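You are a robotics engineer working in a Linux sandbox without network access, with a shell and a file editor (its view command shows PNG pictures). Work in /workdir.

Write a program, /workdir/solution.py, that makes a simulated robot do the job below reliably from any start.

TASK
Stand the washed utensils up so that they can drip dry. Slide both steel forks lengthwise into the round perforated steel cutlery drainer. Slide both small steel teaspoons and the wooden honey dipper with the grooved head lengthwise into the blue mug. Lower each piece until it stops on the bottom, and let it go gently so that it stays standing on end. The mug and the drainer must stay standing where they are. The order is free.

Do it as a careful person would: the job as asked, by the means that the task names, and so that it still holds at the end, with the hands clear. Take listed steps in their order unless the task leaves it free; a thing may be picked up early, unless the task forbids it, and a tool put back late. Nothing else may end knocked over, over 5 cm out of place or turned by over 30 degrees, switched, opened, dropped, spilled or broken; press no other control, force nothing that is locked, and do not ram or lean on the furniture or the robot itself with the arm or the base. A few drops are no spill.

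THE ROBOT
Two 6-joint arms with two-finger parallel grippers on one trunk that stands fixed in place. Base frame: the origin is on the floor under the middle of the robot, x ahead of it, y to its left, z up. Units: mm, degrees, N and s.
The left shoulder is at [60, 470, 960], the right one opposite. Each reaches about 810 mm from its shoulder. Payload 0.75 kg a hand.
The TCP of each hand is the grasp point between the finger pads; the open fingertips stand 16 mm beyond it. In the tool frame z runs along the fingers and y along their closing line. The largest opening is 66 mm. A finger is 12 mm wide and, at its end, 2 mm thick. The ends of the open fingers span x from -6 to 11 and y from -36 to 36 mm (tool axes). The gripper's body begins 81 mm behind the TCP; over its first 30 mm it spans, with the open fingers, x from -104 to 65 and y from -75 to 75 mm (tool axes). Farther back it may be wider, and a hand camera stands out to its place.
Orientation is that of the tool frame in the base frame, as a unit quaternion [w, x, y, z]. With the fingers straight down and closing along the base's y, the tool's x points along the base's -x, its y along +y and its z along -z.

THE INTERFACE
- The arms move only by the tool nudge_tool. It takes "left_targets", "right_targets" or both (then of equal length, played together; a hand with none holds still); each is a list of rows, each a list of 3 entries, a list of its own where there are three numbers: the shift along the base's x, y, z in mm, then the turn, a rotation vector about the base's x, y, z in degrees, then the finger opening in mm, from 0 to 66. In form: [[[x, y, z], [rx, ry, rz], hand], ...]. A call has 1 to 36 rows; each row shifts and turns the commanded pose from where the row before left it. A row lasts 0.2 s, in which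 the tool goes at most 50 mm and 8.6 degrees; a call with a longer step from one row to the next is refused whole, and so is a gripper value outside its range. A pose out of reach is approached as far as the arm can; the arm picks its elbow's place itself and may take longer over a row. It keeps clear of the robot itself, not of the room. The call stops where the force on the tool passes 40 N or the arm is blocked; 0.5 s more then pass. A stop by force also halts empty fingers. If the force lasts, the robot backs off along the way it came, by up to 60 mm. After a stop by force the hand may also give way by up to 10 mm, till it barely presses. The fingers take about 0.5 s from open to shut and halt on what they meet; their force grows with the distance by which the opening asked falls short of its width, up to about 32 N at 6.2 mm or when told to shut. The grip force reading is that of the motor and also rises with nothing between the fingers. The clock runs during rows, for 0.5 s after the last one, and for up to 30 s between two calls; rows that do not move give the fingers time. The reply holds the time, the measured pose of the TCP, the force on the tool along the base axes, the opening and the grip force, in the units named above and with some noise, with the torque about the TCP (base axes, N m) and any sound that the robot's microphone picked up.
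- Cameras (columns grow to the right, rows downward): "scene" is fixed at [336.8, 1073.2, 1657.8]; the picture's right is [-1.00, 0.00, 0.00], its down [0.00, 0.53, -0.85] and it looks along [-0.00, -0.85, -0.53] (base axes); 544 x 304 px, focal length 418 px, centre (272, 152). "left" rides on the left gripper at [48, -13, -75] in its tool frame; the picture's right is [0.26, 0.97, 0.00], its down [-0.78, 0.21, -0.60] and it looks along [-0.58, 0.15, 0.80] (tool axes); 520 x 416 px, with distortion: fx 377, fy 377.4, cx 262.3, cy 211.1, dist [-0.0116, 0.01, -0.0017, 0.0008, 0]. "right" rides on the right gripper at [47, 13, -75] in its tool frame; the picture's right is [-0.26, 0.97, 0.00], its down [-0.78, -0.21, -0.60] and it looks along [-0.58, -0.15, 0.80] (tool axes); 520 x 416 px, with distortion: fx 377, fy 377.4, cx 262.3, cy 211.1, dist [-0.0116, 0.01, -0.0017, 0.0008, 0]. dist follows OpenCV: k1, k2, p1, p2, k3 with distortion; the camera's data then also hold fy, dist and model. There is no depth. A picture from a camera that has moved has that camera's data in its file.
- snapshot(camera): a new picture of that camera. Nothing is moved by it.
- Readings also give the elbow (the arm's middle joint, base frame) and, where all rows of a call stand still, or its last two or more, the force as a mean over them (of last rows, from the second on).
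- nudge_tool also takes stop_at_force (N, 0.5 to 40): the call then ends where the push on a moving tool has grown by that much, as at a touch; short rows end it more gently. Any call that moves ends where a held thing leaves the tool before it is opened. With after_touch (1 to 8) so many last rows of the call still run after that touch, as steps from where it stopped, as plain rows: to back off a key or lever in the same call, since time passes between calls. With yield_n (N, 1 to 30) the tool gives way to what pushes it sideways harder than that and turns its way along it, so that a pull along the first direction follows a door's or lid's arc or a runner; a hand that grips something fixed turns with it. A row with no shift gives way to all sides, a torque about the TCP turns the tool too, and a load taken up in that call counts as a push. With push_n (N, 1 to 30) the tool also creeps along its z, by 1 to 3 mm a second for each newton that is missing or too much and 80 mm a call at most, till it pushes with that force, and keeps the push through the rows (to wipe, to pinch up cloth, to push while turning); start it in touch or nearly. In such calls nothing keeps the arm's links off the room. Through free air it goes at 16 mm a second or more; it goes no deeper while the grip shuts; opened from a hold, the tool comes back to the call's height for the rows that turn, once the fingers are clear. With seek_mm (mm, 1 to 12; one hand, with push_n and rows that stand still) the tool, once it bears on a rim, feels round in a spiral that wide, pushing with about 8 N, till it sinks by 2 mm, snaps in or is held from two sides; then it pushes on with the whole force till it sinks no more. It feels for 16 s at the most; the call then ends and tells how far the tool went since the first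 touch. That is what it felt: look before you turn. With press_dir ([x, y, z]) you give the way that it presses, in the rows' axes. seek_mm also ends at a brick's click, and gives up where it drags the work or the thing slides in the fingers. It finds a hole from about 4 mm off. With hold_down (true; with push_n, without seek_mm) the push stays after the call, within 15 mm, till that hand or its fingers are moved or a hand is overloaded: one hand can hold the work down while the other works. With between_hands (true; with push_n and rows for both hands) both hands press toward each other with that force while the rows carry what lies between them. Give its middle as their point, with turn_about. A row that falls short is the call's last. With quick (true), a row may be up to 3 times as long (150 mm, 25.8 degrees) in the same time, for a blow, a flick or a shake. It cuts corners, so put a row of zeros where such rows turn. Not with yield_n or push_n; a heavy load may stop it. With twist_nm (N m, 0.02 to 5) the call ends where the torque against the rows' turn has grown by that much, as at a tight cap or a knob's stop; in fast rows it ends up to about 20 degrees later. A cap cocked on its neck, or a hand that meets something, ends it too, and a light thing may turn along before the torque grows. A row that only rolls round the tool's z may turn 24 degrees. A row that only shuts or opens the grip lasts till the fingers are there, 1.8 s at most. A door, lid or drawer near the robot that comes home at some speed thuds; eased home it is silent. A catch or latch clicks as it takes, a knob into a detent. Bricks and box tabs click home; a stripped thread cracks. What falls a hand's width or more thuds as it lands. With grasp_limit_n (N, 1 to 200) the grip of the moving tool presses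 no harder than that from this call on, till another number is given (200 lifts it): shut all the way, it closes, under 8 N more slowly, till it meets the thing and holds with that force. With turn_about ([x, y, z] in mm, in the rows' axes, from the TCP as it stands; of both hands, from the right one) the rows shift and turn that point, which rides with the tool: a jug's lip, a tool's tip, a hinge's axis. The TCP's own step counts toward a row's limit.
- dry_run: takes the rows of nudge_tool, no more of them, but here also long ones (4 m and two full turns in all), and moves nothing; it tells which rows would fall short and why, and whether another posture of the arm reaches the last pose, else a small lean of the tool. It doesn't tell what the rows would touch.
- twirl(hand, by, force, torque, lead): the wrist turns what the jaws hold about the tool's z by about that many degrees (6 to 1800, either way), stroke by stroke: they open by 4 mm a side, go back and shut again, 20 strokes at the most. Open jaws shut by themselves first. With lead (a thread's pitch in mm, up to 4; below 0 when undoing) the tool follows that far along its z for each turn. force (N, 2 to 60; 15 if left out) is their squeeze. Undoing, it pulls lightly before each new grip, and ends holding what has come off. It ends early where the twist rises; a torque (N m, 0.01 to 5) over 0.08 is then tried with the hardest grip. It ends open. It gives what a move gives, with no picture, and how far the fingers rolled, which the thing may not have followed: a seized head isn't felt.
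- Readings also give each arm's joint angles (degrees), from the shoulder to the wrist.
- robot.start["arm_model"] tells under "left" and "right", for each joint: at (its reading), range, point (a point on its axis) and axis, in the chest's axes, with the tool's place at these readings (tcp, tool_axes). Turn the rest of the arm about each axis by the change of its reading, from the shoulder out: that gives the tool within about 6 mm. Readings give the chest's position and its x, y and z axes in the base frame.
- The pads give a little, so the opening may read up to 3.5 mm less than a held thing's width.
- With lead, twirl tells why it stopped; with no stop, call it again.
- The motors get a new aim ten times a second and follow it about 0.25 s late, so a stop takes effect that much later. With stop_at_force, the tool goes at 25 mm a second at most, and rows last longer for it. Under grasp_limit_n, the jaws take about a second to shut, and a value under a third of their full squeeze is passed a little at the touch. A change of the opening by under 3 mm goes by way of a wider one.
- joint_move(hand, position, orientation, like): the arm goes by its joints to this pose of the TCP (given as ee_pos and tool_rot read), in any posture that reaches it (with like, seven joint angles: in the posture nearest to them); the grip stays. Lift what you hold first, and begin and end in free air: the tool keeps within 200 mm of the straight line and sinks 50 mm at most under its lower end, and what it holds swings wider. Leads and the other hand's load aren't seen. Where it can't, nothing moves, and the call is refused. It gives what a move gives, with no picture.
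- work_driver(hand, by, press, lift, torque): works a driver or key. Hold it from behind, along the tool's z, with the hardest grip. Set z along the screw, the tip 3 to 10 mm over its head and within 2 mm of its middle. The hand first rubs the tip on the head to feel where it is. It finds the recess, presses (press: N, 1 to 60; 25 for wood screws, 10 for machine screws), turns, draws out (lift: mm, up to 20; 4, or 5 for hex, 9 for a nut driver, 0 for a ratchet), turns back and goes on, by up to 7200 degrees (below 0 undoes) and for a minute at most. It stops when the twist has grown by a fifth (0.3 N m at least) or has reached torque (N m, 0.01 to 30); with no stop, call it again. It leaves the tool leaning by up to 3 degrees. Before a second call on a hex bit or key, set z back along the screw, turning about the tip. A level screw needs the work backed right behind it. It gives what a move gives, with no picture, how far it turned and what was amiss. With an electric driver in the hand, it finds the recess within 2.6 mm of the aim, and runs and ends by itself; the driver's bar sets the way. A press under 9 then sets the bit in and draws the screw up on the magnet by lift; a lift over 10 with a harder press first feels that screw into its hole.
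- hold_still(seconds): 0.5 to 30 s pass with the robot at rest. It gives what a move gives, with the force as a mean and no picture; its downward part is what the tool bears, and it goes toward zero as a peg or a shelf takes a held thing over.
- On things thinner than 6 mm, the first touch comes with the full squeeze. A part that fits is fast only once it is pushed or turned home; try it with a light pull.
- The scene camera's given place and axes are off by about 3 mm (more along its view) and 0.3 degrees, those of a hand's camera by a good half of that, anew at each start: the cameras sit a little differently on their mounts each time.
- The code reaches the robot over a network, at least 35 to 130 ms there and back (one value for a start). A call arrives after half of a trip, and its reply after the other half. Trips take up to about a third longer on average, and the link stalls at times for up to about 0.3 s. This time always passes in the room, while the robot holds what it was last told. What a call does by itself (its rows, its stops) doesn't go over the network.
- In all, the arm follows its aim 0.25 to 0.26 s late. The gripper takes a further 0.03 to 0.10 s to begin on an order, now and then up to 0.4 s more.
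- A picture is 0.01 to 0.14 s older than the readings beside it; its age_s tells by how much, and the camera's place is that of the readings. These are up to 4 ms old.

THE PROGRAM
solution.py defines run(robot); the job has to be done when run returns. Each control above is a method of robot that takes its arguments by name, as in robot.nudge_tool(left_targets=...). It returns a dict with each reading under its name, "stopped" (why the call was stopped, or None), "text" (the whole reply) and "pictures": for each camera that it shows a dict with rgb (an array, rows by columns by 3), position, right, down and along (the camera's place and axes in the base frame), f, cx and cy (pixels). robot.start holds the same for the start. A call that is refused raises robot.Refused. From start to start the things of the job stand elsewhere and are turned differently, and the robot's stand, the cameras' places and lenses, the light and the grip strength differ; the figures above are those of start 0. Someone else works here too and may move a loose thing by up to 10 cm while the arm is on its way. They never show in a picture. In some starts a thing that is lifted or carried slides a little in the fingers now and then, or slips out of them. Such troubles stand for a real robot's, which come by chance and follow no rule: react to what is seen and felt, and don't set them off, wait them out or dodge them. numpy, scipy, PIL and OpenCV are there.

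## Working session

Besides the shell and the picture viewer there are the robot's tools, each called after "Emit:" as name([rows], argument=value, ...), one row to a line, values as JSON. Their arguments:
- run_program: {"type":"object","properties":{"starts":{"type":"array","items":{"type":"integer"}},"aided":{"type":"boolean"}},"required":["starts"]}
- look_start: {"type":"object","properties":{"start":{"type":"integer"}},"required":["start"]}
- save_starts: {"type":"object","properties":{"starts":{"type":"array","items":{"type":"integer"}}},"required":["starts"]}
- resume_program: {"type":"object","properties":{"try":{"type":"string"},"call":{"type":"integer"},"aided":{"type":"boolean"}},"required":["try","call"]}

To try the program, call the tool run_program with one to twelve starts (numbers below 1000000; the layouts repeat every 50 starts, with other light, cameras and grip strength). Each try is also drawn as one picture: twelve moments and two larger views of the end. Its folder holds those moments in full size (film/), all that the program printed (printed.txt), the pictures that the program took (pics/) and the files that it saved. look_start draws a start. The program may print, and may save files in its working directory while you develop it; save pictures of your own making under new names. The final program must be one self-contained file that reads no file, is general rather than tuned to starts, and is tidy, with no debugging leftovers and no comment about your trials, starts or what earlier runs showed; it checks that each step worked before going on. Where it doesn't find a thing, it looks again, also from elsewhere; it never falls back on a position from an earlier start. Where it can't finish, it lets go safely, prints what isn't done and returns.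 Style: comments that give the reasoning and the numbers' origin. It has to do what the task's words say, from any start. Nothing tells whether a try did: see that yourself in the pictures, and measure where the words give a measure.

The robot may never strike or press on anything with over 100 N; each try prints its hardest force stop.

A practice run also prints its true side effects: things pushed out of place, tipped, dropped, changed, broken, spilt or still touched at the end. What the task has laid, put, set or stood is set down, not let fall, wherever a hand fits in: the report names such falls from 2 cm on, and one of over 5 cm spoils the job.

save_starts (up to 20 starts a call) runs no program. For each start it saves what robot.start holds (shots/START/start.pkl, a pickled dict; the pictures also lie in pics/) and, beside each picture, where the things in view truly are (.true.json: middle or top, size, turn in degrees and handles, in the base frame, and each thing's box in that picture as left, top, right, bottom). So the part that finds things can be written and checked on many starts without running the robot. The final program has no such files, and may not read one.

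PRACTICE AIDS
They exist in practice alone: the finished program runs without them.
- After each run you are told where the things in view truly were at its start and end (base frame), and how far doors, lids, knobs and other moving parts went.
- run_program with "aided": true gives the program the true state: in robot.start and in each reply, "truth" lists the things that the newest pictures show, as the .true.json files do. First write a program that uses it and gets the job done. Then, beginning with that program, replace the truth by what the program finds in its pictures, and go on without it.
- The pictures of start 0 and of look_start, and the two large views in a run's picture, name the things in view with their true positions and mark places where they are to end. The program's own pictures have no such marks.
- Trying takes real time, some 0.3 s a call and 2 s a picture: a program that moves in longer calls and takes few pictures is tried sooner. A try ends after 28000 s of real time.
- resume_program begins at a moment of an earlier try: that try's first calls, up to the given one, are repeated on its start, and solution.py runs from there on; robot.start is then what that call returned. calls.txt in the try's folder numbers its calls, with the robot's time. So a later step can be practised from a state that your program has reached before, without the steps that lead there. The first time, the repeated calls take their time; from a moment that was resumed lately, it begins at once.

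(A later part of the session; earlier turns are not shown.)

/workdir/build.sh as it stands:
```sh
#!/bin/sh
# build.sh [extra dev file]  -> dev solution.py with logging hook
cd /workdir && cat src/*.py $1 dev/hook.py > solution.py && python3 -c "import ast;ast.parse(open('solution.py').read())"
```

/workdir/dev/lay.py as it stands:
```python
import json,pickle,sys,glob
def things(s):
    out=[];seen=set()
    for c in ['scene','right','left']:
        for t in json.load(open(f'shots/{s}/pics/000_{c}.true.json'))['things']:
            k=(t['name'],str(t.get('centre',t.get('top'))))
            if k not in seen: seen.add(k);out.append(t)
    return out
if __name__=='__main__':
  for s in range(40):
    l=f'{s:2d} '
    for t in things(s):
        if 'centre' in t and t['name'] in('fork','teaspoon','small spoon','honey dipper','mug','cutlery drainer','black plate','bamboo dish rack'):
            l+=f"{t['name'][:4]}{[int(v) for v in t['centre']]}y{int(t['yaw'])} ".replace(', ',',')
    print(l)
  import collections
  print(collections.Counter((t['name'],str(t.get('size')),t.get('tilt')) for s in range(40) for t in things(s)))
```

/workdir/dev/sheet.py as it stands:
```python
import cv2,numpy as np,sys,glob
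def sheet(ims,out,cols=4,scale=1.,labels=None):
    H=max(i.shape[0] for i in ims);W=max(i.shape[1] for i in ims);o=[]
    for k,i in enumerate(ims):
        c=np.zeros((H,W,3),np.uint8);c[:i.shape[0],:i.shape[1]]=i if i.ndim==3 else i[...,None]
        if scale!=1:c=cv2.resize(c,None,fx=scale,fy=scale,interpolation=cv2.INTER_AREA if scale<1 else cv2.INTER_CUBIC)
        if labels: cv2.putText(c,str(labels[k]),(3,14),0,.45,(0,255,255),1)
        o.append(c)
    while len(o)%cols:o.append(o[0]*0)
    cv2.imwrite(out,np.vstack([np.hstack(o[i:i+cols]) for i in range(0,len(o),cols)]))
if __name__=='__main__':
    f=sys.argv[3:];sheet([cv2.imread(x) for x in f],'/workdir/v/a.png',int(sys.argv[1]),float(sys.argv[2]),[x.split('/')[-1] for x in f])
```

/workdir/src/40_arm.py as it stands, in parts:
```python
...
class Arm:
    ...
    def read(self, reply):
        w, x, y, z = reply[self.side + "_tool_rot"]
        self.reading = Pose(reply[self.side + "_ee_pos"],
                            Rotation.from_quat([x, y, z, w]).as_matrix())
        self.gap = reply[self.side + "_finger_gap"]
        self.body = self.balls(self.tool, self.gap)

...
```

```bash
cd /workdir; cat src/40_arm.py src/50_room.py
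```

```text
# ---------------------------------------------------------------- moving one arm

class Setback(Exception):
    """A step did not work out; the message says what was seen or felt."""


def hand_axes(heading, tilt=0.0, roll=0.0):
    """Fingers down with the camera looking toward heading, then tipped that way and rolled."""
    return turn("z", heading) @ turn("x", roll) @ turn("y", 180 - tilt)


class Arm:
    """One arm, moved in calibrated poses."""

    # How far each joint trails its command through friction, in degrees; measured by
    # coming to the same command from both sides.
    FRICTION = np.array([0.15, 0.95, 0.43, 0.18, 0.23, 0.2])
    WIDE = 66.0

    def __init__(self, robot, side):
        self.robot, self.side, self.model = robot, side, Kinematics(side, robot.start)
        self.errors = np.zeros(12)  # see Calibration
        self.wood = 0.0  # the worktop's warmth in this camera
        self.opening = self.WIDE
        self.held = None  # the piece in the fingers, in tool axes
        self.lead = np.zeros(6)  # the part of FRICTION that the command is now ahead by
        self.read(robot.start)
        self.aim = self.tool
        self.eye = View(robot.start["pictures"][side], self).eye()

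    def read(self, reply):
        w, x, y, z = reply[self.side + "_tool_rot"]
        self.reading = Pose(reply[self.side + "_ee_pos"],
                            Rotation.from_quat([x, y, z, w]).as_matrix())
        self.gap = reply[self.side + "_finger_gap"]
        self.body = self.balls(self.tool, self.gap)

    @property
    def tool(self):
        return self.model.pose(self.model.joints(self.reading) + self.errors[:6])

    def line(self, start, goal, step=30.0):
        """Poses along a straight line, or None. The hand turns as it would if all joints moved
        evenly, which keeps the wrist from passing through its stops."""
        first, last = self.model.joints(start), self.model.joints(goal)
        if first is None or last is None:
            return None
        count = int(max(np.linalg.norm(goal.at - start.at) / step, np.abs(last - first).max() / 7))
        return [Pose(start.at + (goal.at - start.at) * share,
                     self.model.pose(first + (last - first) * share).axes)
                for share in np.linspace(0, 1, count + 2)[1:]]

    def follow(self, poses, onward=False):
        """Moves through the poses. Rows count from where the hand is read to be, which takes out
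        its sag; with onward they count from the last aim, so that a touch shows as a lag."""
        if poses is None:
            raise Setback("the place is out of reach")
        joints = self.model.joints(self.aim if onward else self.tool) - self.errors[:6]
        last, rows = self.model.pose(joints + self.lead), []
        for self.aim in poses:
            step = self.model.joints(self.aim) - self.errors[:6] - joints
            joints = joints + step
            self.lead = np.clip(self.lead + self.FRICTION * step / 0.1, -self.FRICTION, self.FRICTION)
            command = self.model.pose(joints + self.lead)
            shift, twist = command.at - last.at, to_rotvec(command.axes @ last.axes.T)
            parts = int(max(np.linalg.norm(shift) / 49, np.linalg.norm(twist) / 8.5)) + 1
            rows += [[(shift / parts).tolist(), (twist / parts).tolist(), self.opening]] * parts
            last = command
        self.send(rows + self.still(1))

    def still(self, count):
        return [[[0, 0, 0], [0, 0, 0], self.opening]] * count

    def send(self, rows):
        for first in range(0, len(rows), 36):
            reply = self.robot.nudge_tool(**{self.side + "_targets": rows[first:first + 36]})
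            self.read(reply)
            if reply["stopped"]:
                self.aim = self.tool
                raise Setback(f"the {self.side} arm was stopped: {reply['stopped']}")

    def move(self, goal, step=30.0, onward=False):
        self.follow(self.line(self.aim if onward else self.tool, goal, step), onward)

    def set_fingers(self, opening):
        self.opening = float(opening)
        self.send(self.still(3))

    def look(self, kind=View):
        return kind(self.robot.snapshot(camera=self.side)["pictures"][self.side], self)

    def sink(self, goal, start, beyond):
        """Feels down from `start` mm over the goal to `beyond` mm under it. Joint friction drowns
        the force reading, so a touch is told by the hand staying behind its 2.5 mm steps.
        Gives the height over the goal at which it stopped, or None."""
        heights = [self.tool.at[2] - goal.at[2]]
        for height in np.arange(start - 2.5, -beyond - 15, -2.5):
            if heights[-1] < -beyond:
                break
            self.move(goal.shifted(height * UP), onward=True)
            heights.append(self.tool.at[2] - goal.at[2])
            lag = heights[-1] - heights[0] + start - height
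            if len(heights) > 2 and heights[-3] - heights[-1] < 1.2 and lag > 4:
                note("sink", np.array(heights), self.tool.at - goal.at)
                # Taking the lag back ends the pressing; friction keeps the hand where it is.
                self.send([[[0, 0, float(lag)], [0, 0, 0], self.opening]])
                return heights[-1]
        note("sink, no touch", np.array(heights))
        return None

    def balls(self, pose, opening):
        """Spheres (x, y, z, radius) round the hand and forearm at a pose."""
        fingers = np.add([(1, -3, 10, 6), (0, -2, -6, 11), (-11, 7, -28, 11), (11, 7, -28, 11),
                          (-16, 12, -55, 15), (16, 12, -55, 15)], [0, opening / 2, 0, 0])
        half = np.vstack([fingers, (-9, 62, -93, 17), (9, 62, -93, 17), (0, 28, -95, 24)])  # rail
        hand = np.vstack([half, half * [1, -1, 1, 1],
                          (45, 0, -97, 27), (-45, 0, -108, 30), (-85, 0, -106, 28),  # camera mounts
                          (0, 0, -145, 42), (0, 0, -200, 42)])  # motor and wrist
        wrist = pose.out([0, 0, -self.model.HAND])
        q = self.model.joints(pose)
        toward_elbow = -(turn("z", self.model.sign * q[0]) @ turn("y", q[1] + q[2]))[:, 2]
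        forearm = wrist + np.outer([60, 120, 180, 240, 300], toward_elbow)
        return np.column_stack([np.vstack([pose.out(hand[:, :3]), forearm]),
                                np.append(hand[:, 3], np.full(5, 38))])


# ---------------------------------------------------------------- planning

class Room:
    """What stands on the worktop, and hand poses and routes that keep clear of it."""

    RACK_TOP = COUNTER + 400  # the rack with plates standing in its upper tier

    def __init__(self, arms, vessels, plan):
        self.arms, self.vessels = arms, vessels
        self.from_rack = plan.distances(plan.rack())
        self.off_worktop = plan.distances(plan.morph(plan.bare, cv2.MORPH_CLOSE, 150))

    def clearance(self, arm, pose, opening, loaded=True):
        """Least distance of the arm and its load from anything; only the fingers and the load,
        whose spheres are the small ones, may touch the worktop."""
        balls = arm.balls(pose, opening)
        if loaded and arm.held:
            balls = np.vstack([balls, arm.held.moved(pose).balls()[::3]])
        at, radius = balls[:, :3], balls[:, 3]
        gaps = [np.maximum(self.from_rack(at), at[:, 2] - self.RACK_TOP) - radius,
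                (at[:, 2] - COUNTER - radius)[radius > 16]]
        gaps += [vessel.distance(at) - radius for vessel in self.vessels]
        for other in self.arms:
            if other is not arm:
                gaps.append((cdist(at, other.body[:, :3]) - other.body[:, 3]).min(axis=1) - radius - 25)
        return min(gap.min() for gap in gaps)

    def route(self, arm, goal):
        """The cheapest of some detours, up and back toward the robot, that is clear; or None."""
        start, opening = arm.tool, arm.opening if arm.held is None else arm.gap
        direct = arm.line(start, goal)
        if direct is None:
            return None
        need = min(12.0, *(self.clearance(arm, end, opening) - 3 for end in (start, goal)))
        room = min(4.0, *(arm.model.room(end) - 1 for end in (start, goal)))
        # Half way, the fingers point away from the shoulder: there the wrist can change sides.
        outward = bearing((start.at + goal.at) / 2 - arm.model.shoulder)
        turns = (start.axes, direct[len(direct) // 2].axes, hand_axes(outward + 180, -57), goal.axes)
        paths = [direct]
        for rise, back, pair in itertools.product(
                (-60, 0, 60, 130), (0, 70, 150), itertools.combinations_with_replacement(turns, 2)):
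            height = max(start.at[2], goal.at[2]) + rise
            stops = [start] + [Pose([end.at[0] - back, end.at[1], max(height, end.at[2])], axes)
                               for end, axes in zip((start, goal), pair)] + [goal]
            if min(map(arm.model.room, stops)) > room:
                paths.append(sum(map(arm.line, stops, stops[1:]), []))
        best, least = None, math.inf
        for path in sorted(paths, key=len):
            cost, last = 0.0, arm.model.joints(start)
            for pose in path:
                q = arm.model.joints(pose)
                if arm.model.room(pose) < room or np.abs(q - last).max() > 25:
                    break
                clearance, last = self.clearance(arm, pose, opening), q
                cost += 1 + (max(0, 30 - clearance) / 10) ** 2
                if arm.held is not None:
                    # A piece that slips out must land where it can be picked up again.
                    load = arm.held.moved(pose)
                    clearance = min(clearance, load.spine[:, 2].min() - COUNTER - 12)
                    cost += np.clip(self.off_worktop(load.middle) + 70, 0, 150) / 20
                    cost += 80 * max(0, -pose.axes[2, 2] - 0.55)  # see raising
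                if clearance < need or cost >= least:
                    break
            else:
                best, least = path, cost
        return best

    def grasp(self, arm, piece, grips, limit=math.inf):
        """The hand at one of those places along a piece; None if none costs less than limit.

        Upright fingers bear along the handle and hold it rigidly; tipped ones pinch it at a
        corner, so the hand leans only as far as its body needs to clear its neighbours."""
        best, least = None, limit
        for x, tilt, roll in itertools.product(grips, (0, -5, 5, -10), range(-24, 25, 4)):
            cost = (tilt / 4) ** 2 + (roll / 10) ** 2 + abs(x - grips[0]) / 10
            way = [piece.hand(x, tilt, roll).shifted(height * UP) for height in (0, HOVER)]
            if cost >= least or min(map(arm.model.room, way)) < 5:
                continue
            clearance = min(self.clearance(arm, step, PICK_OPENING) for step in way)
            cost += (max(0, 16 - clearance) / 3) ** 2
            if clearance > 4 and cost < least:
                best, least, told = way[0], cost, (x, tilt, roll, clearance, cost)
        note("grasp", piece.shape.name, *(told if best else ["none"]))
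        return best

    def spot(self, arm, others):
        """The shortest shift that brings the held piece to open worktop, or None."""
        piece = arm.held.moved(arm.tool)
        taken = np.vstack([other.spine for other in others] + [np.zeros(3)])
        best, least = None, math.inf
        for shift in disc(140, 15):
            hand = piece.hand(piece.shape.grips[0]).shifted(shift)
            way = [arm.tool.shifted(share * shift + height * UP)
                   for share, height in ((0.3, 30), (0.6, 30), (1, 0))]
            if min(map(arm.model.room, way + [hand])) < 6:
                continue
            cost = (np.linalg.norm(shift) / 40
                    + (max(0, 30 - cdist(piece.spine + shift, taken).min()) / 6) ** 2
                    + max(0, self.off_worktop(piece.spine + shift).max() + 10) / 5
                    + (max(0, 22 - self.clearance(arm, hand, PICK_OPENING, loaded=False)) / 4) ** 2)
            if cost < least and min(self.clearance(arm, pose, PICK_OPENING) for pose in way) > 4:
                best, least = shift, cost
        note("spot", best, least)
        return best

    def raising(self, arm):
        """A path that raises the held piece like a ladder, its head just over the worktop.

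        Held level, a fork's weight is enough to swing it down in a weak pinch. That torque goes
        with how steeply the fingers point down, so the head leaves only when they no longer do."""
        start, held = arm.tool, arm.held
        lying = held.moved(start)
        along = level(bearing(lying.pose.axes[:, 0]))
        floor = (lying.balls() @ [0, 0, 1, -1]).min()
        need = min(12.0, self.clearance(arm, start, arm.gap) - 1)
        best, least = arm.line(start, start.shifted(50 * UP), 12), math.inf
        for rise, roll, drag in itertools.product((30, 45, 62), range(-54, 55, 18), (0, 1)):
            path = []
            for share in np.linspace(0, 1, 15)[1:]:
                axes = (from_rotvec(share * rise * np.cross(UP, along))
                        @ from_rotvec(share * roll * along) @ start.axes)
                piece = held.moved(Pose(start.at, axes))
                shift = (1 - drag) * (lying.spine[-1] - piece.spine[-1])
                shift[2] = floor + 2 + 4 * share - (piece.balls() @ [0, 0, 1, -1]).min()
                path.append(Pose(start.at + shift, axes))
            path += [path[-1].shifted(height * UP) for height in (12, 26, 40)]
            room = min(map(arm.model.room, path))
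            if room < min(6.0, arm.model.room(start) - 1):
                continue
            clearance = min(self.clearance(arm, pose, arm.gap) for pose in path)
            cost = (10 * max(0.45, -axes[2, 2]) + abs(roll) / 100 + max(0, 30 - clearance) / 20
                    + max(0, 25 - room) / 20 + max(0, self.off_worktop(path[-1].at) + 50) / 100)
            if clearance > need and cost < least:
                best, least, told = path, cost, (rise, roll, drag, clearance, room)
        note("raising", *(told if least < math.inf else ["none"]))
        return best

    def in_sight(self, arm, eye, point):
        """Whether neither the rack nor the other arm is in the way."""
        ray = np.linspace(eye, point, 25)
        return self.from_rack(ray).min() > 10 and all(
            (cdist(ray, other.body[:, :3]) - other.body[:, 3]).min() > 15
            for other in self.arms if other is not arm)

    def outlooks(self, arm, point, distances, fault):
        """Hand poses from which the camera has a point well in view, the best first.

        fault(offset) tells how badly a camera at that offset from the point would do."""
        here, poses = arm.model.joints(arm.tool), []
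        for heading, tilt, roll in itertools.product(range(0, 360, 15), range(-20, -111, -15), (0, -25, 25)):
            axes = hand_axes(heading, tilt, roll)
            for distance, spot in itertools.product(distances, ((0, 0), (0, -0.2), (-0.25, -0.2), (0.25, -0.2))):
                pose = Pose(point - axes @ arm.eye.out(distance * np.array([*spot, 1])), axes)
                cost = fault(pose.out(arm.eye.at) - point)
                if cost < 10 and arm.model.room(pose) > 8:
                    poses.append((cost + np.abs(spot).sum() + np.linalg.norm(arm.model.joints(pose) - here) / 100, pose))
        return (pose for _, pose in sorted(poses, key=lambda entry: entry[0])
                if self.in_sight(arm, pose.out(arm.eye.at), point) and self.clearance(arm, pose, arm.WIDE) > 25)

    def stance(self, arm, vessel, swings):
        """The hand pose that has the held piece as it is to stand; or None.

        The head is on the bottom and the handle just short of the rim, if possible flat against
        it, so the piece neither falls nor rolls when let go. The straight way down to there is
        clear of the wall and of the pieces already standing. A piece that swings in the pinch
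        can be made to lean only sideways."""
        held, here, stances = arm.held, arm.model.joints(arm.tool), []
        tip, balls = held.spine[-1], held.balls()
        in_hand = frame(unit(held.spine[0] - tip), -held.pose.axes[:, 2])
        others = np.vstack([piece.balls() for piece in vessel.contents] + [[500, 0, 0, 0]])
        for heading, aside, lean in itertools.product(
                range(-132, 133, 12), (90, 270) if swings else range(0, 360, 30), (9, 12, 15, 19, 23, 28)):
            toward = heading + aside
            axes = from_rotvec(lean * level(toward + 90)) @ frame(UP, level(heading)) @ in_hand.T
            central = Pose(vessel.rim - vessel.depth * UP - axes @ tip, axes)
            if arm.model.room(central) < 0:
                continue
            body = central.out(balls[:, :3]) - vessel.rim
            run = body[np.abs(body[:, 2]).argmin()] @ level(toward)
            # Coming down, each part passes everything that is above its final place.
            over = np.maximum(body[:, None, 2] - others[:, 2], 0)
            for askew in (0, -8, 8, -16, 16):
                foot = (vessel.inside - 3) * level(toward + askew) - run * level(toward)
                flat = body[:, :2] + foot[:2]
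                wall = vessel.inside - np.linalg.norm(flat, axis=1) - balls[:, 3]
                wall = wall[body[:, 2] < 30 - vessel.depth].min()
                apart = (np.hypot(cdist(flat, others[:, :2]), over) - others[:, 3] - balls[:, 3:]).min()
                cost = ((max(0, 8 - wall) / 2) ** 2 + (max(0, 8 - apart) / 4) ** 2 + (askew / 12) ** 2
                        + lean / 10 + 2 * held.shape.flatness * abs(level(aside)[1]))
                stances.append((cost, central.shifted(foot), (heading, aside, askew, lean, foot, wall, apart)))
        best, least = None, math.inf
        for cost, pose, told in sorted(stances, key=lambda stance: stance[0]):
            if cost >= least:
                break
            way = [pose.shifted(height * UP) for height in (0, 30, 60, vessel.depth + ENTRY)]
            way.append(pose.shifted(-40 * pose.axes[:, 2] + 15 * UP))
            room = min(map(arm.model.room, way))
            if room < 6 or self.clearance(arm, pose, RELEASE_OPENING, loaded=False) < 5:
                continue
            clearance = min(self.clearance(arm, step, RELEASE_OPENING, loaded=False) for step in way)
            cost += ((max(0, 14 - clearance) / 5) ** 2 + (max(0, 20 - room) / 12) ** 2
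                     + np.linalg.norm(arm.model.joints(pose) - here) / 200)
            if clearance > 5 and cost < least:
                best, least, said = pose, cost, told + (clearance, room)
        note("stance", *(said if best else ["none"]))
        return best
```

```bash
cd /workdir; cat src/60_job.py; cat dev/hook.py; cat dev/fake.py; cat dev/fs.py
```

```text
# ---------------------------------------------------------------- the job

# A sweep of each camera over its half of the worktop, 200 mm or more above it and short of the
# rack. The wrist turns widely so that all joint offsets show. Rows: x, y, z, heading, tilt, roll.
SURVEY = {
    "right": [(290, -250, 1130, 0, -12, 0), (300, -310, 1120, 50, -8, 0),
              (330, -330, 1100, 90, -12, 0), (350, -260, 1150, -45, -15, 0),
              (370, -250, 1180, -90, -25, 8), (480, -320, 1180, -120, -40, 5),
              (520, -290, 1230, -130, -55, 5), (410, -240, 1210, -115, -60, 10),
              (320, -110, 1200, -105, -50, 15)],
    "left": [(270, 230, 1130, 0, -12, 0), (270, 260, 1120, -50, -10, 0),
             (300, 280, 1100, -90, -15, 0), (290, 220, 1150, 45, -15, 0),
             (300, 220, 1180, 90, -25, -18), (300, 150, 1180, 105, -40, -18),
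             (300, 50, 1200, 105, -50, -15), (300, 60, 1220, 100, -45, -35),
             (300, 0, 1220, 100, -60, -20)]}
PARKED = {"right": (300, -400, 1170, -100, -30, 0), "left": (300, 350, 1170, 100, -30, 0)}
REACH = np.array([150.0, -540.0]), np.array([750.0, 420.0])  # the corners of what is searched


def listed(row):
    return Pose(row[:3], hand_axes(*row[3:]))


class Job:
    ATTEMPTS = 14  # five pieces, and nine more tries for those that were moved or slipped

    def __init__(self, robot):
        self.right, self.left = self.arms = [Arm(robot, "right"), Arm(robot, "left")]
        self.drainer = Vessel("drainer", 57, 135, 132, ["fork", "fork"])
        self.mug = Vessel("mug", 38, 95, 88, ["teaspoon", "teaspoon", "honey dipper"])
        self.vessels = [self.drainer, self.mug]
        self.room = None
        self.lying = {}  # per arm, the pieces that its camera found
        self.failed = []  # pieces at the places where an attempt came to nothing

    def other(self, arm):
        return self.left if arm is self.right else self.right

    def way(self, arm, goals):
        """A clear path to the first of the poses that has one, or None."""
        paths = (self.room.route(arm, goal) for goal in itertools.islice(goals, 6))
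        return next(filter(None, paths), None)

    def travel(self, arm, goals):
        arm.follow(self.way(arm, goals))

    def park(self, arm):
        parked = listed(PARKED[arm.side])
        if np.linalg.norm(arm.tool.at - parked.at) > 40:
            self.travel(arm, [parked])

    def sweep(self, arm):
        views = []
        arm.opening = arm.WIDE
        for row in SURVEY[arm.side]:
            path = self.room.route(arm, listed(row)) if self.room else arm.line(arm.tool, listed(row))
            if path:
                arm.follow(path)
                views.append(arm.look())
        return views

    def survey(self):
        calibration, views = Calibration(self.arms), {}
        self.left.move(Pose([250, 350, 1150], hand_axes(0)))
        for arm in self.arms:
            views[arm] = self.sweep(arm)
            arm.move(listed(PARKED[arm.side]))
            for view in views[arm]:
                calibration.add(view)
            arm.wood = wood_warmth(views[arm])
        note("calibration", calibration.solve(), self.right.errors, self.left.errors)
        self.mug.rim = self.mug.find(calibration.views, *REACH)
        self.mug.find_handle(calibration.views)
        self.drainer.rim = self.drainer.find(views[self.right], *REACH)
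        self.room = Room(self.arms, self.vessels, Plan(calibration.views, *REACH, self.vessels))
        self.lying = {arm: Plan(views[arm], *REACH, self.vessels).pieces() for arm in self.arms}

    def search(self, arm):
        self.park(self.other(arm))
        self.lying[arm] = Plan(self.sweep(arm), *REACH, self.vessels).pieces()
        note("found", [(piece.shape.name, round(piece.score, 2), piece.middle) for piece in self.lying[arm]])

    def look_at(self, arm, point, distances, fault, count):
        """Up to so many views of a point, from places at least 50 mm apart."""
        views = []
        arm.opening = arm.WIDE

        def fault_or_same(offset):
            return fault(offset) + 10 * any(
                np.linalg.norm(np.cross(view.camera().at - point, unit(offset))) < 50 for view in views)

        for _ in range(count):
            path = self.way(arm, self.room.outlooks(arm, point, distances, fault_or_same))
            if path:
                arm.follow(path)
                views.append(arm.look())
        note("looked", arm.side, [view.camera().at - point for view in views])
        return views

    def watch(self, arm, vessel):
        """The other hand's views of the hanging piece and the rim under it."""
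        def fault(offset):
            sight = unit(offset) @ arm.tool.axes
            return ((abs(sight[1]) - 0.7) / 0.2) ** 2 + ((unit(offset)[2] - 0.45) / 0.25) ** 2 + np.linalg.norm(offset) / 150

        return self.look_at(self.other(arm), vessel.rim + 80 * UP, (280, 350, 430), fault, 2)

    def inspect(self, arm, vessel):
        """Looks into a vessel from three places, for its rim and for how the pieces stand."""
        views = self.look_at(arm, vessel.rim, [110 + 2 * vessel.radius],
                             lambda offset: 10 * np.linalg.norm(unit(offset)[:2]), 3)
        rim = vessel.find(views, vessel.rim - 120, vessel.rim + 120) if views else None
        if rim is None:
            raise Setback(f"the {vessel.name} is not to be seen")
        vessel.rim, vessel.seen_by = rim, arm
        note("inspected", vessel.name, len(views), [piece.middle for piece in vessel.contents])

    def pick(self, arm, piece, grasp):
        arm.opening = PICK_OPENING
        self.travel(arm, [grasp.shifted(HOVER * UP)])
        for height in (22, 11):
            old = piece
            piece = fit_lying([arm.look()], piece.shape, piece.pose.out([piece.shape.length / 2, 0, 0]),
                              bearing(piece.pose.axes[:, 0]), lift=0.0)
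            note("refit", piece.score, piece.pose.at - old.pose.at)
            if piece.score < 0.22:
                raise Setback(f"the {piece.shape.name} is no longer where it was seen")
            grasp = piece.pose @ old.pose.inverse() @ grasp
            arm.move(grasp.shifted(height * UP), step=10)
        arm.sink(grasp, 11, 20)
        arm.set_fingers(0)
        note("gap", arm.gap)
        if arm.gap < 0.8:
            raise Setback("the fingers shut on nothing")
        arm.held = piece.moved(grasp.inverse())

    def lay(self, arm, pose):
        """Sets the held piece down flat, with the hand at that pose, and gives it as it lies."""
        arm.move(pose.shifted(30 * UP), step=12)
        arm.move(pose.shifted(11 * UP), step=6)
        arm.sink(pose, 11, 10)
        piece, arm.held = arm.held.moved(pose), None
        arm.set_fingers(PICK_OPENING)
        arm.move(pose.shifted(HOVER * UP), step=12)
        return piece

    def take(self, arm, piece):
        """Grips a piece by its handle's end. If that end is hemmed in, the piece is first
        gripped farther along and laid where there is room."""
        grips = piece.shape.grips
        grasp = self.room.grasp(arm, piece, grips, limit=2.2)
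        if grasp is None:
            middle = self.room.grasp(arm, piece, piece.shape.length * np.array([0.5, 0.58, 0.4, 0.3]))
            if middle:
                self.pick(arm, piece, middle)
                shift = self.room.spot(arm, self.lying[arm])
                pose = arm.tool
                arm.move(pose.shifted(30 * UP), step=10)
                piece = self.lay(arm, pose.shifted(0 if shift is None else shift))
            grasp = self.room.grasp(arm, piece, grips)
        if grasp is None:
            raise Setback(f"there is no room for the hand at the {piece.shape.name}")
        self.pick(arm, piece, grasp)
        arm.look()
        arm.follow(self.room.raising(arm))
        arm.look()

    def place(self, arm, vessel):
        stance = self.room.stance(arm, vessel, False)
        if stance is None:
            raise Setback("no stance")
        self.travel(arm, [stance.shifted((vessel.depth + ENTRY) * UP)])
        self.watch(arm, vessel)
        arm.look()
        for height in np.append(vessel.depth + np.array([25, 15, 6, -4, -20]), [45, 25, 12]):
            arm.move(stance.shifted(height * UP), step=6)
            note("down", height, arm.tool.out(arm.held.spine[-1]) - arm.aim.out(arm.held.spine[-1]))
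        arm.sink(stance, 12, 18)
        arm.look()
        for opening in (arm.gap + 4, RELEASE_OPENING):
            arm.set_fingers(opening)
        vessel.contents.append(arm.held.moved(arm.tool.shifted(-vessel.rim)))
        arm.held = None
        arm.move(arm.tool.shifted(-40 * arm.tool.axes[:, 2] + 15 * UP), step=8)
        self.park(self.other(arm))

    def missing(self):
        return [(name, vessel) for vessel in self.vessels for name in (
            Counter(vessel.wanted) - Counter(piece.shape.name for piece in vessel.contents)).elements()]

    def choose(self):
        choices = []
        for order, (name, vessel) in enumerate(self.missing()):
            for arm in self.arms[:1 if vessel is self.drainer else 2]:
                for piece in self.lying[arm]:
                    if piece.shape.name == name:
                        cost = (10 * sum(map(piece.overlaps, self.failed)) + order - piece.score
                                + np.linalg.norm(piece.middle - arm.model.shoulder) / 1000)
                        choices.append((cost, arm, piece, vessel))
        for _, arm, piece, vessel in sorted(choices, key=lambda choice: choice[0]):
            self.park(self.other(arm))
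            if vessel.seen_by is not arm:
                self.inspect(arm, vessel)
            return arm, piece, vessel
        raise Setback("nothing left to take")

    def work(self):
        self.survey()
        for _ in range(9):
            if not self.missing():
                break
            arm, piece, vessel = self.choose()
            self.lying[arm].remove(piece)
            self.failed.append(piece)
            note("=====", piece.shape.name, arm.side, piece.middle, piece.score)
            try:
                self.take(arm, piece)
                self.place(arm, vessel)
                self.inspect(arm, vessel)
            except Setback as why:
                note("SETBACK", why, arm.gap)
                print(why)
                arm.look()
                arm.held = None
                arm.set_fingers(30)
                arm.move(arm.tool.shifted(40 * UP))
                self.search(arm)


def run(robot):
    Job(robot).work()


# ---- dev hook
import pickle as _pk, traceback as _tb
np.set_printoptions(precision=1,suppress=True,linewidth=200)
_LOG=[]
_NF=open('notes.txt','w')
def note(*a): print(f'[{len(_LOG)-1}]',*[round(float(x),2) if isinstance(x,(float,np.floating)) else x for x in a],file=_NF,flush=True)
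def _slim(d):
    d=dict(d);d['pictures']={k:{**p,'rgb':cv2.imencode('.png',np.ascontiguousarray(p['rgb']))[1]} for k,p in d.get('pictures',{}).items()};return d
class _Rec:
    def __init__(s,r): s._r=r;s.start=r.start;s.Refused=r.Refused;_LOG.append(('start',{},_slim(r.start)))
    def __getattr__(s,n):
        def f(**k):
            d=getattr(s._r,n)(**k);_LOG.append((n,k,_slim(d)));return d
        return f
_run=run
def run(robot):
    try: _run(_Rec(robot))
    finally: _pk.dump(_LOG,open('log.pkl','wb'))
"planner check without the simulator: python3 dev/fake.py FROM TO [verbose]"
import os;os.chdir('/workdir');os.environ['OMP_NUM_THREADS']=os.environ['OPENBLAS_NUM_THREADS']='1'
from off import *
import off,types
from lay import things
NOTES=[];off.note=lambda*a:NOTES.append(a)
SH={'fork':FORK,'teaspoon':DEEP_SPOON,'small spoon':FLAT_SPOON,'honey dipper':DIPPER}
class A(Arm):
    tool=None
    def __init__(s,side): 
        s.tool=listed(PARKED[side]);Arm.__init__(s,types.SimpleNamespace(start=START),side);s.steep=0
    def follow(s,poses,onward=False):
        if poses is None: raise Setback('no way, line %s'%[sys._getframe(k).f_code.co_name for k in(1,2)])
        if s.held is not None and sys._getframe(1).f_code.co_name=='travel': NOTES.append(('steep',max(-p.axes[2,2] for p in poses),len(poses)))
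        s.aim=s.tool=poses[-1];s.gap=max(s.opening,8);s.body=s.balls(s.tool,s.gap)
    def send(s,rows): s.gap=max(s.opening,8)
    def look(s,*a): c=s.tool@s.eye;return types.SimpleNamespace(camera=lambda:c)
    def sink(s,goal,*a): s.follow([goal]);return 0.
def build(n):
    T=[t for t in things(n) if 'centre' in t];g=lambda k:[t for t in T if t['name']==k]
    sh=np.array(g('small spoon')[0]['centre'])-[409,284,902];off.Arm=lambda r,side:A(side);J=Job(None)
    m=g('mug')[0];J.mug.rim=np.array([*m['centre'][:2],995])-18.5*level(m['yaw']);J.mug.handle=m['yaw']
    J.drainer.rim=np.array([*(g('cutlery drainer')[0]['centre'] if g('cutlery drainer') else sh+[610,-129,0])[:2],1035.])
    P=Plan.__new__(Plan);x,y=np.mgrid[150:750:2.,-540:420:2.];P.points=np.dstack([x,y,x*0+906]);u=P.points-sh
    o=(u-[651,94,0])@turn('z',10);P.rack=lambda:np.maximum.accumulate((abs(o[...,0])<180)&(abs(o[...,1])<126),0);P.bare=(u[...,0]>295)&(u[...,1]>-315)&(u[...,1]<365)
    J.room=Room(J.arms,J.vessels,P);ps=[]
    for t in T:
        if t['name'] in SH:
            s=SH[t['name']];yaw=t['yaw']+{'small spoon':90,'honey dipper':-90}.get(t['name'],0)
            ps.append(Piece(s,Pose(np.array([*t['centre'][:2],900])-s.length/2*level(yaw),turn('z',yaw)),.5))
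    J.lying={a:list(ps) for a in J.arms};J.lying[J.left]=J.lying[J.right];J.survey=lambda:0;J.search=lambda a:0
    for v in J.vessels: v.find=lambda *a,v=v:v.rim
    off.fit_lying=lambda v,s,m,y,lift:Piece(s,Pose(m-s.length/2*level(y),turn('z',y)),.5)
    return J
def f(x): return '%.2g'%x if isinstance(x,float) and abs(x)<10 else '%d'%x if isinstance(x,float) else str(np.int32(x)).replace('\n','') if isinstance(x,(np.ndarray,list)) else str(x)
if __name__=='__main__':
    off.print=lambda*a:0;ALL={}
    for n in range(int(sys.argv[1]),int(sys.argv[2])):
        NOTES.clear();t=time.time();J=build(n)
        try: J.work()
        except Setback as e: NOTES.append(('SETBACK',e))
        ALL[n]=list(NOTES)
        for a in NOTES:
            if len(sys.argv)>3 and a[0] in('=====','stance','raising','looked','steep','grasp') or a[0]=='SETBACK' or a[0]=='spot' or 'none' in map(str,a) and a[0]!='grasp': print(n,*map(f,a))
        if len(sys.argv)>3: print('time',time.time()-t)
    pickle.dump(ALL,open(f'/tmp/fake{sys.argv[1]}.pkl','wb'))
import pickle,glob,numpy as np,collections
np.set_printoptions(precision=2,suppress=True,linewidth=200)
A={}
for f in('/tmp/fake0.pkl','/tmp/fake25.pkl'): A.update(pickle.load(open(f,'rb')))
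S=collections.defaultdict(list)
for n,N in A.items():
    k=0;prev=None
    for a in N:
        if a[0]=='=====': k+=1
        if a[0]=='grasp' and len(a)>3: S[k+1,'groll'].append(abs(a[4]));S[k+1,'gtilt'].append(a[3]);S[k+1,'gclear'].append(a[5])
        if a[0]=='raising' and len(a)>2: S[k,'raise'].append(np.cos(np.radians(a[1]))*np.cos(np.radians(a[2])))
        if a[0]=='stance' and len(a)>2:
            for nm,j in(('heading',1),('aside',2),('lean',4),('wall',6),('apart',7),('clear',8),('room',9)): S[k,nm].append(a[j])
        if a[0]=='steep': S[k,'steep'].append(a[1])
        if a[0]=='looked': S[k,'watch' if prev=='steep' else 'inspect'].append(len(a[2]))
        prev=a[0]
for k in range(6): print(k,*[f"{nm}{np.percentile(v,[0,10,50,100])}".replace('  ',' ').replace('  ',' ') for (j,nm),v in S.items() if j==k])
```

```bash
cd /workdir; cat dev/off.py dev/rp.py dev/ev.py dev/q2.py dev/lay.py; cat shots/0/pics/000_scene.true.json | head -60; ls shots/0 shots/0/pics
```

```text
"offline helpers: load src/*.py into this namespace and rebuild Views from logs"
import glob,pickle,sys,time
sys.path.insert(0,'/workdir/dev')
from sheet import sheet
for _f in sorted(glob.glob('/workdir/src/*.py')): exec(compile(open(_f).read(),_f,'exec'))
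np.set_printoptions(precision=1,suppress=True,linewidth=220)
START=pickle.load(open('/workdir/shots/0/start.pkl','rb'))
class FakeArm:
    def __init__(s,side): s.side=side;s.model=Kinematics(side,START);s.errors=np.zeros(12)
    def read(s,d):
        s.reading=Pose(d[s.side+'_ee_pos'],Rotation.from_quat(d[s.side+'_tool_rot'],scalar_first=True).as_matrix());s.gap=d[s.side+'_finger_gap']
def load(run):
    A={h:FakeArm(h) for h in('right','left')};V=[]
    for d in pickle.load(open(f'/workdir/runs/{run}/log.pkl','rb')):
        for h in A:
            if h in d.get('pictures',{}):
                A[h].read(d['last']);v=View(d['pictures'][h],A[h]);v.truth=d.get('truth');v.tag=d.get('tag');V.append(v)
    return A,V
def truth(V):
    T={}
    for v in V:
        for t in v.truth:
            if 'centre' in t and t not in T.setdefault(t['name'],[]): T[t['name']].append(t)
    return T
S9=[2,3,4,8,9,11,13,15,22,25]
def loadc(s):
    A,V=load(f'009_start{s}');E=pickle.load(open(f'/workdir/runs/009_start{s}/err.pkl','rb'))
    for h in A: A[h].errors=E[h]
    return A,V
_lc=loadc
def loadc(s):
    A,V=_lc(s)
    for h in A: A[h].wood=wood_warmth([v for v in V if v.arm is A[h]])
    return A,V
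def note(*a): print(*a)
"logs of dev builds: L=log('010_start0'); arms,views=rebuild(run) gives {index:View} with the run's calibration"
from off import *
import off,re,os
def rundir(r): return sorted(glob.glob(f'/workdir/runs/{r}'.replace(':','_start')))[-1]
def log(r):
    L=pickle.load(open(rundir(r)+'/log.pkl','rb'))
    for n,k,d in L:
        for p in d['pictures'].values(): p['rgb']=cv2.imdecode(p['rgb'],1)
    return L
def rebuild(r):
    L=log(r);A={h:FakeArm(h) for h in('right','left')};V={}
    for i,(n,k,d) in enumerate(L):
        if n=='snapshot':
            if k['camera'] in A: v=V[i]=View(d['pictures'][k['camera']],A[k['camera']]);v.truth=d.get('truth');v.i=i
        else:
            for a in A.values(): a.read(d)
    S=list(V.values())[:sum(map(len,SURVEY.values()))];f=rundir(r)+'/err.pkl'
    if not os.path.exists(f):
        C=Calibration(list(A.values()))
        for v in S: C.add(v)
        C.solve();pickle.dump({h:A[h].errors for h in A},open(f,'wb'))
    for h,e in pickle.load(open(f,'rb')).items(): A[h].errors=e;A[h].wood=wood_warmth([v for v in S if v.arm is A[h]])
    return A,V
def draw(v,im,P,c=(0,255,0),closed=True): cv2.polylines(im,[np.int32(np.clip(v.pixels(P),-9e3,9e3)*8)],closed,c,1,cv2.LINE_AA,3)
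def drawp(v,im,p,c=(0,255,0)): draw(v,im,p.shape.outline(p.pose.at[None],p.pose.axes[None],v.camera().at)[0],c)
def bgr(v): return v.rgb[...,::-1].copy()
if __name__=='__main__':
    L=log(sys.argv[1]);I=[]
    for a in sys.argv[4:]:
        a=[int(x) for x in a.split('-')];I+=[i for i in range(a[0],min(len(L),a[-1]+1)) if L[i][0]=='snapshot']
    sheet([list(L[i][2]['pictures'].values())[0]['rgb'][...,::-1] for i in I],'/workdir/v/a.png',int(sys.argv[2]),float(sys.argv[3]),I)
"events seen in the truth of aided runs: things that move, and in-hand changes"
from rp import *
N=('fork','teaspoon','small spoon','honey dipper','mug','cutlery drainer')
for r in sorted(glob.glob('/workdir/runs/'+sys.argv[1].replace(':','_start')+'*' * (':' not in sys.argv[1]))):
    r=r[14:];A,V=rebuild(r);L=pickle.load(open(rundir(r)+'/log.pkl','rb'));print(r);K={};rel=None
    for i,(n,k,d) in enumerate(L):
        if n!='snapshot':
            for a in A.values(): a.read(d);a.T=a.model.pose(a.model.joints(a.reading)+a.errors[:6])
            t=d['t']
            if d.get('stopped'): print('  ',i,t,d['stopped'][:130])
            if d.get('sound'): print('  ',i,'SOUND',d['sound'])
        H=[a for a in A.values() if a.gap<11.5]
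        if not H: rel=None
        U=[u for u in d.get('truth') or [] if 'centre' in u];held=None
        if H:
            C=[(np.linalg.norm(H[0].T.into(u['centre'])-[-65,0,10]),j) for j,u in enumerate(U) if u['name'] in N[:4]]
            if C and min(C)[0]<45: held=U[min(C)[1]]
        for u in U:
            c=np.array(u['centre']);kn=K.setdefault(u['name'],[]);dist=min([np.linalg.norm(c-x) for x in kn]+[999])
            if u is held:
                p=H[0].T.into(c)
                if rel is not None and np.linalg.norm(p-rel[0])>2 and np.linalg.norm(c-H[0].T.at-rel[1])>2 and (np.linalg.norm(H[0].T.axes-rel[2])<.2 or np.linalg.norm(p-rel[0])>14): print('  ',i,t,'in hand',u['name'],rel[0],'->',p,'gap',H[0].gap)
                rel=p,c-H[0].T.at,H[0].T.axes
            elif dist>3.5:
                if len(kn)>=(2 if u['name']=='fork' else 1) and u['name']!='drinking glass' and (len(sys.argv)>2 or u['name'] not in N[:4] or c[2]<950): print('  ',i,t,'MOVED',u['name'],round(dist),c,u['yaw'],u['tilt'],'hands',[round(np.linalg.norm(a.reading.at-c)) for a in A.values()])
                kn.append(c)
from rp import *
r=sys.argv[1];L=log(r);A,V=rebuild(r)
for i in range(int(sys.argv[2]),int(sys.argv[3])):
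    n,k,d=L[i]
    if n!='snapshot':
        a=A['left' if 'left_targets' in k else 'right'];a.read(d);T=a.model.pose(a.model.joints(a.reading)+a.errors[:6])
        print(i,d['t'],T.at,'x',(T.axes[:,0]*100).round(),'gap',a.gap,'F',d[a.side+'_contact_force'],d['stopped'] or '')
    else:
        print(i,'   ',[(t['name'][:5],t['centre'],t['tilt']) for t in d['truth'] if 'centre' in t and t['name'] in('teaspoon','small spoon','honey dipper','mug')])
import json,pickle,sys,glob
def things(s):
    out=[];seen=set()
    for c in ['scene','right','left']:
        for t in json.load(open(f'shots/{s}/pics/000_{c}.true.json'))['things']:
            k=(t['name'],str(t.get('centre',t.get('top'))))
            if k not in seen: seen.add(k);out.append(t)
    return out
if __name__=='__main__':
  for s in range(40):
    l=f'{s:2d} '
    for t in things(s):
        if 'centre' in t and t['name'] in('fork','teaspoon','small spoon','honey dipper','mug','cutlery drainer','black plate','bamboo dish rack'):
            l+=f"{t['name'][:4]}{[int(v) for v in t['centre']]}y{int(t['yaw'])} ".replace(', ',',')
    print(l)
  import collections
  print(collections.Counter((t['name'],str(t.get('size')),t.get('tilt')) for s in range(40) for t in things(s)))
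{"time_s": 0.0, "things": [{"name": "fork", "centre": [345.0, -230.0, 911.0], "size": [195.0, 25.0, 22.0], "yaw": -90.0, "tilt": 0, "foot_top_z": [900.0, 922.0], "handles": [[345.0, -203.0, 907.0]], "box": [264, 121, 270, 148]}, {"name": "fork", "centre": [402.0, -210.0, 911.0], "size": [195.0, 25.0, 22.0], "yaw": 83.0, "tilt": 0, "foot_top_z": [900.0, 922.0], "handles": [[399.0, -237.0, 907.0]], "box": [243, 128, 256, 152]}, {"name": "teaspoon", "centre": [312.0, 252.0, 907.0], "size": [140.0, 29.0, 14.0], "yaw": 90.0, "tilt": 0, "foot_top_z": [900.0, 914.0], "handles": [[312.0, 233.0, 907.0]], "box": [273, 213, 285, 249]}, {"name": "mug", "top": [334.0, 21.0, 907.0], "size": [51.0, 51.0], "yaw": -85.0}, {"name": "small spoon", "centre": [409.0, 284.0, 902.0], "size": [30.0, 6.0, 140.0], "yaw": 0.0, "tilt": 89, "foot_top_z": [895.0, 908.0], "box": [234, 221, 246, 260]}, {"name": "honey dipper", "centre": [469.0, -178.0, 909.0], "size": [24.0, 24.0, 158.0], "yaw": 0.0, "tilt": 86, "foot_top_z": [890.0, 928.0], "box": [228, 131, 236, 159]}, {"name": "mug", "centre": [336.0, 3.0, 947.0], "size": [116.0, 78.0, 95.0], "yaw": -85.0, "tilt": 0, "foot_top_z": [900.0, 995.0], "handles": [[340.0, -50.0, 955.0]], "box": [257, 147, 284, 187]}, {"name": "black plate", "centre": [519.0, 71.0, 1168.0], "size": [224.0, 224.0, 19.0], "yaw": -80.0, "tilt": 95, "foot_top_z": [1054.0, 1282.0], "box": [196, 66, 204, 151]}, {"name": "drinking glass", "centre": [555.0, -3.0, 1034.0], "size": [60.0, 58.0, 85.0], "yaw": -89.0, "tilt": 175, "foot_top_z": [988.0, 1079.0], "box": [187, 123, 207, 156]}, {"name": "drinking glass", "centre": [591.0, 163.0, 1034.0], "size": [60.0, 58.0, 85.0], "yaw": -10.0, "tilt": 175, "foot_top_z": [988.0, 1079.0], "box": [171, 152, 186, 190]}, {"name": "deep bowl",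 "centre": [620.0, 88.0, 1158.0], "size": [140.0, 136.0, 69.0], "yaw": -77.0, "tilt": 64, "foot_top_z": [1082.0, 1235.0], "box": [162, 88, 187, 139]}, {"name": "drinking glass", "centre": [623.0, 9.0, 1034.0], "size": [60.0, 58.0, 85.0], "yaw": -69.0, "tilt": 175, "foot_top_z": [988.0, 1079.0]}, {"name": "cutlery drainer", "centre": [610.0, -129.0, 967.0], "size": [114.0, 114.0, 135.0], "yaw": -72.0, "tilt": 0, "foot_top_z": [900.0, 1035.0], "box": [174, 111, 205, 163]}, {"name": "bamboo dish rack", "centre": [651.0, 94.0, 1021.0], "size": [248.0, 347.0, 243.0], "yaw": -80.0, "tilt": 0, "foot_top_z": [900.0, 1142.0], "box": [169, 98, 224, 218]}, {"name": "drinking glass", "centre": [692.0, 22.0, 1034.0], "size": [60.0, 58.0, 85.0], "yaw": -51.0, "tilt": 175, "foot_top_z": [988.0, 1080.0]}, {"name": "dish cloth", "centre": [617.0, -264.0, 910.0], "corners": [[717.0, -294.0, 913.0], [709.0, -219.0, 915.0], [516.0, -220.0, 903.0], [524.0, -317.0, 912.0]], "top_z": 926.0, "own_corners": [[516.0, -220.0, 903.0], [524.0, -317.0, 912.0], [714.0, -280.0, 919.0], [712.0, -234.0, 903.0]], "lies_open": 0.39, "box": [180, 124, 220, 137]}]}shots/0:
pics
start.pkl

shots/0/pics:
000_left.json
000_left.png
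000_left.true.json
000_right.json
000_right.png
000_right.true.json
000_scene.json
000_scene.png
000_scene.true.json
```

```bash
cd /workdir; ls runs/013_start5 runs/013_start5/film; cat runs/013_start5/notes.txt | cut -c1-200 | head -90
```

```text
runs/013_start5:
calls.txt
film
film.png
log.pkl
notes.txt
pics
printed.txt
solution.py

runs/013_start5/film:
00_0s.png
01_7s.png
02_14s.png
03_19s.png
04_26s.png
05_33s.png
06_46s.png
07_70s.png
08_77s.png
09_82s.png
10_88s.png
11_90s.png
[39] calibration 0.48 [ 1.5 -0.8 -0.5 -2.4 -0.8 -3.8 -0.  -0.1 -1.2  0.2  0.1  0.1] [ 0.1 -0.2  0.2 -2.7 -0.5  0.2 -0.9  0.7  2.   0.  -0.  -0. ]
[39] rim mug [ 356.2   -8.8 1004.9] [0.5, 0.22, 0.21]
[39] rim drainer [ 568.  -140.8 1047.1] [0.53, 0.21, 0.19]
[41] inspect no clear way for the right arm
[41] inspect no clear way for the right arm
[41] rim drainer [ 568.8 -138.8 1047.1] [0.52, 0.16, 0.0]
[41] inspected drainer 1 []
[41] grasp fork 20 0 0 90.65
[41] ===== fork right [ 353.5 -199.2  912.1] 0.51
[43] refit 0.37 [0.2 1.5 0. ]
[45] refit 0.33 [-0.5 -0.2  0. ]
[52] sink [12.   8.6  6.6  4.4  2.6  2.5  2.4] [-0.6 -0.3  2.4]
[54] gap 10.5
[56] lifted 10.5
[57] stance 50 16 30 [-29.8 -13.4   0. ] 15.44 469.19 0.57 12.11
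```

View /workdir/start0/pics/000_scene.png

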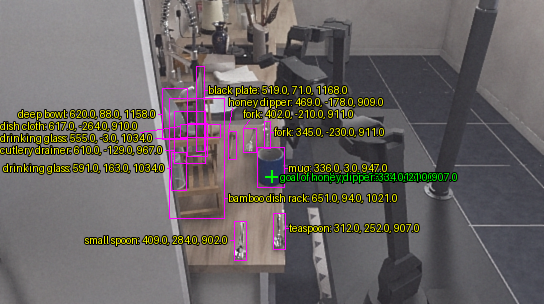

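```bash
cd /workdir; python3 - <<'E'
import re
p='src/50_room.py';s=open(p).read()
s=s.replace("cost = (tilt / 4) ** 2 + (roll / 10) ** 2 + abs(x - grips[0]) / 10","cost = ((tilt / 4) ** 2 + (roll / (16 - 8 * piece.shape.flatness)) ** 2\n                    + abs(x - grips[0]) / 10)")
open(p,'w').write(s)
p='src/60_job.py';s=open(p).read()
s=s.replace("limit=2.2","limit=3.0")
open(p,'w').write(s)
E
./build.sh
```

```text
(no output)
```

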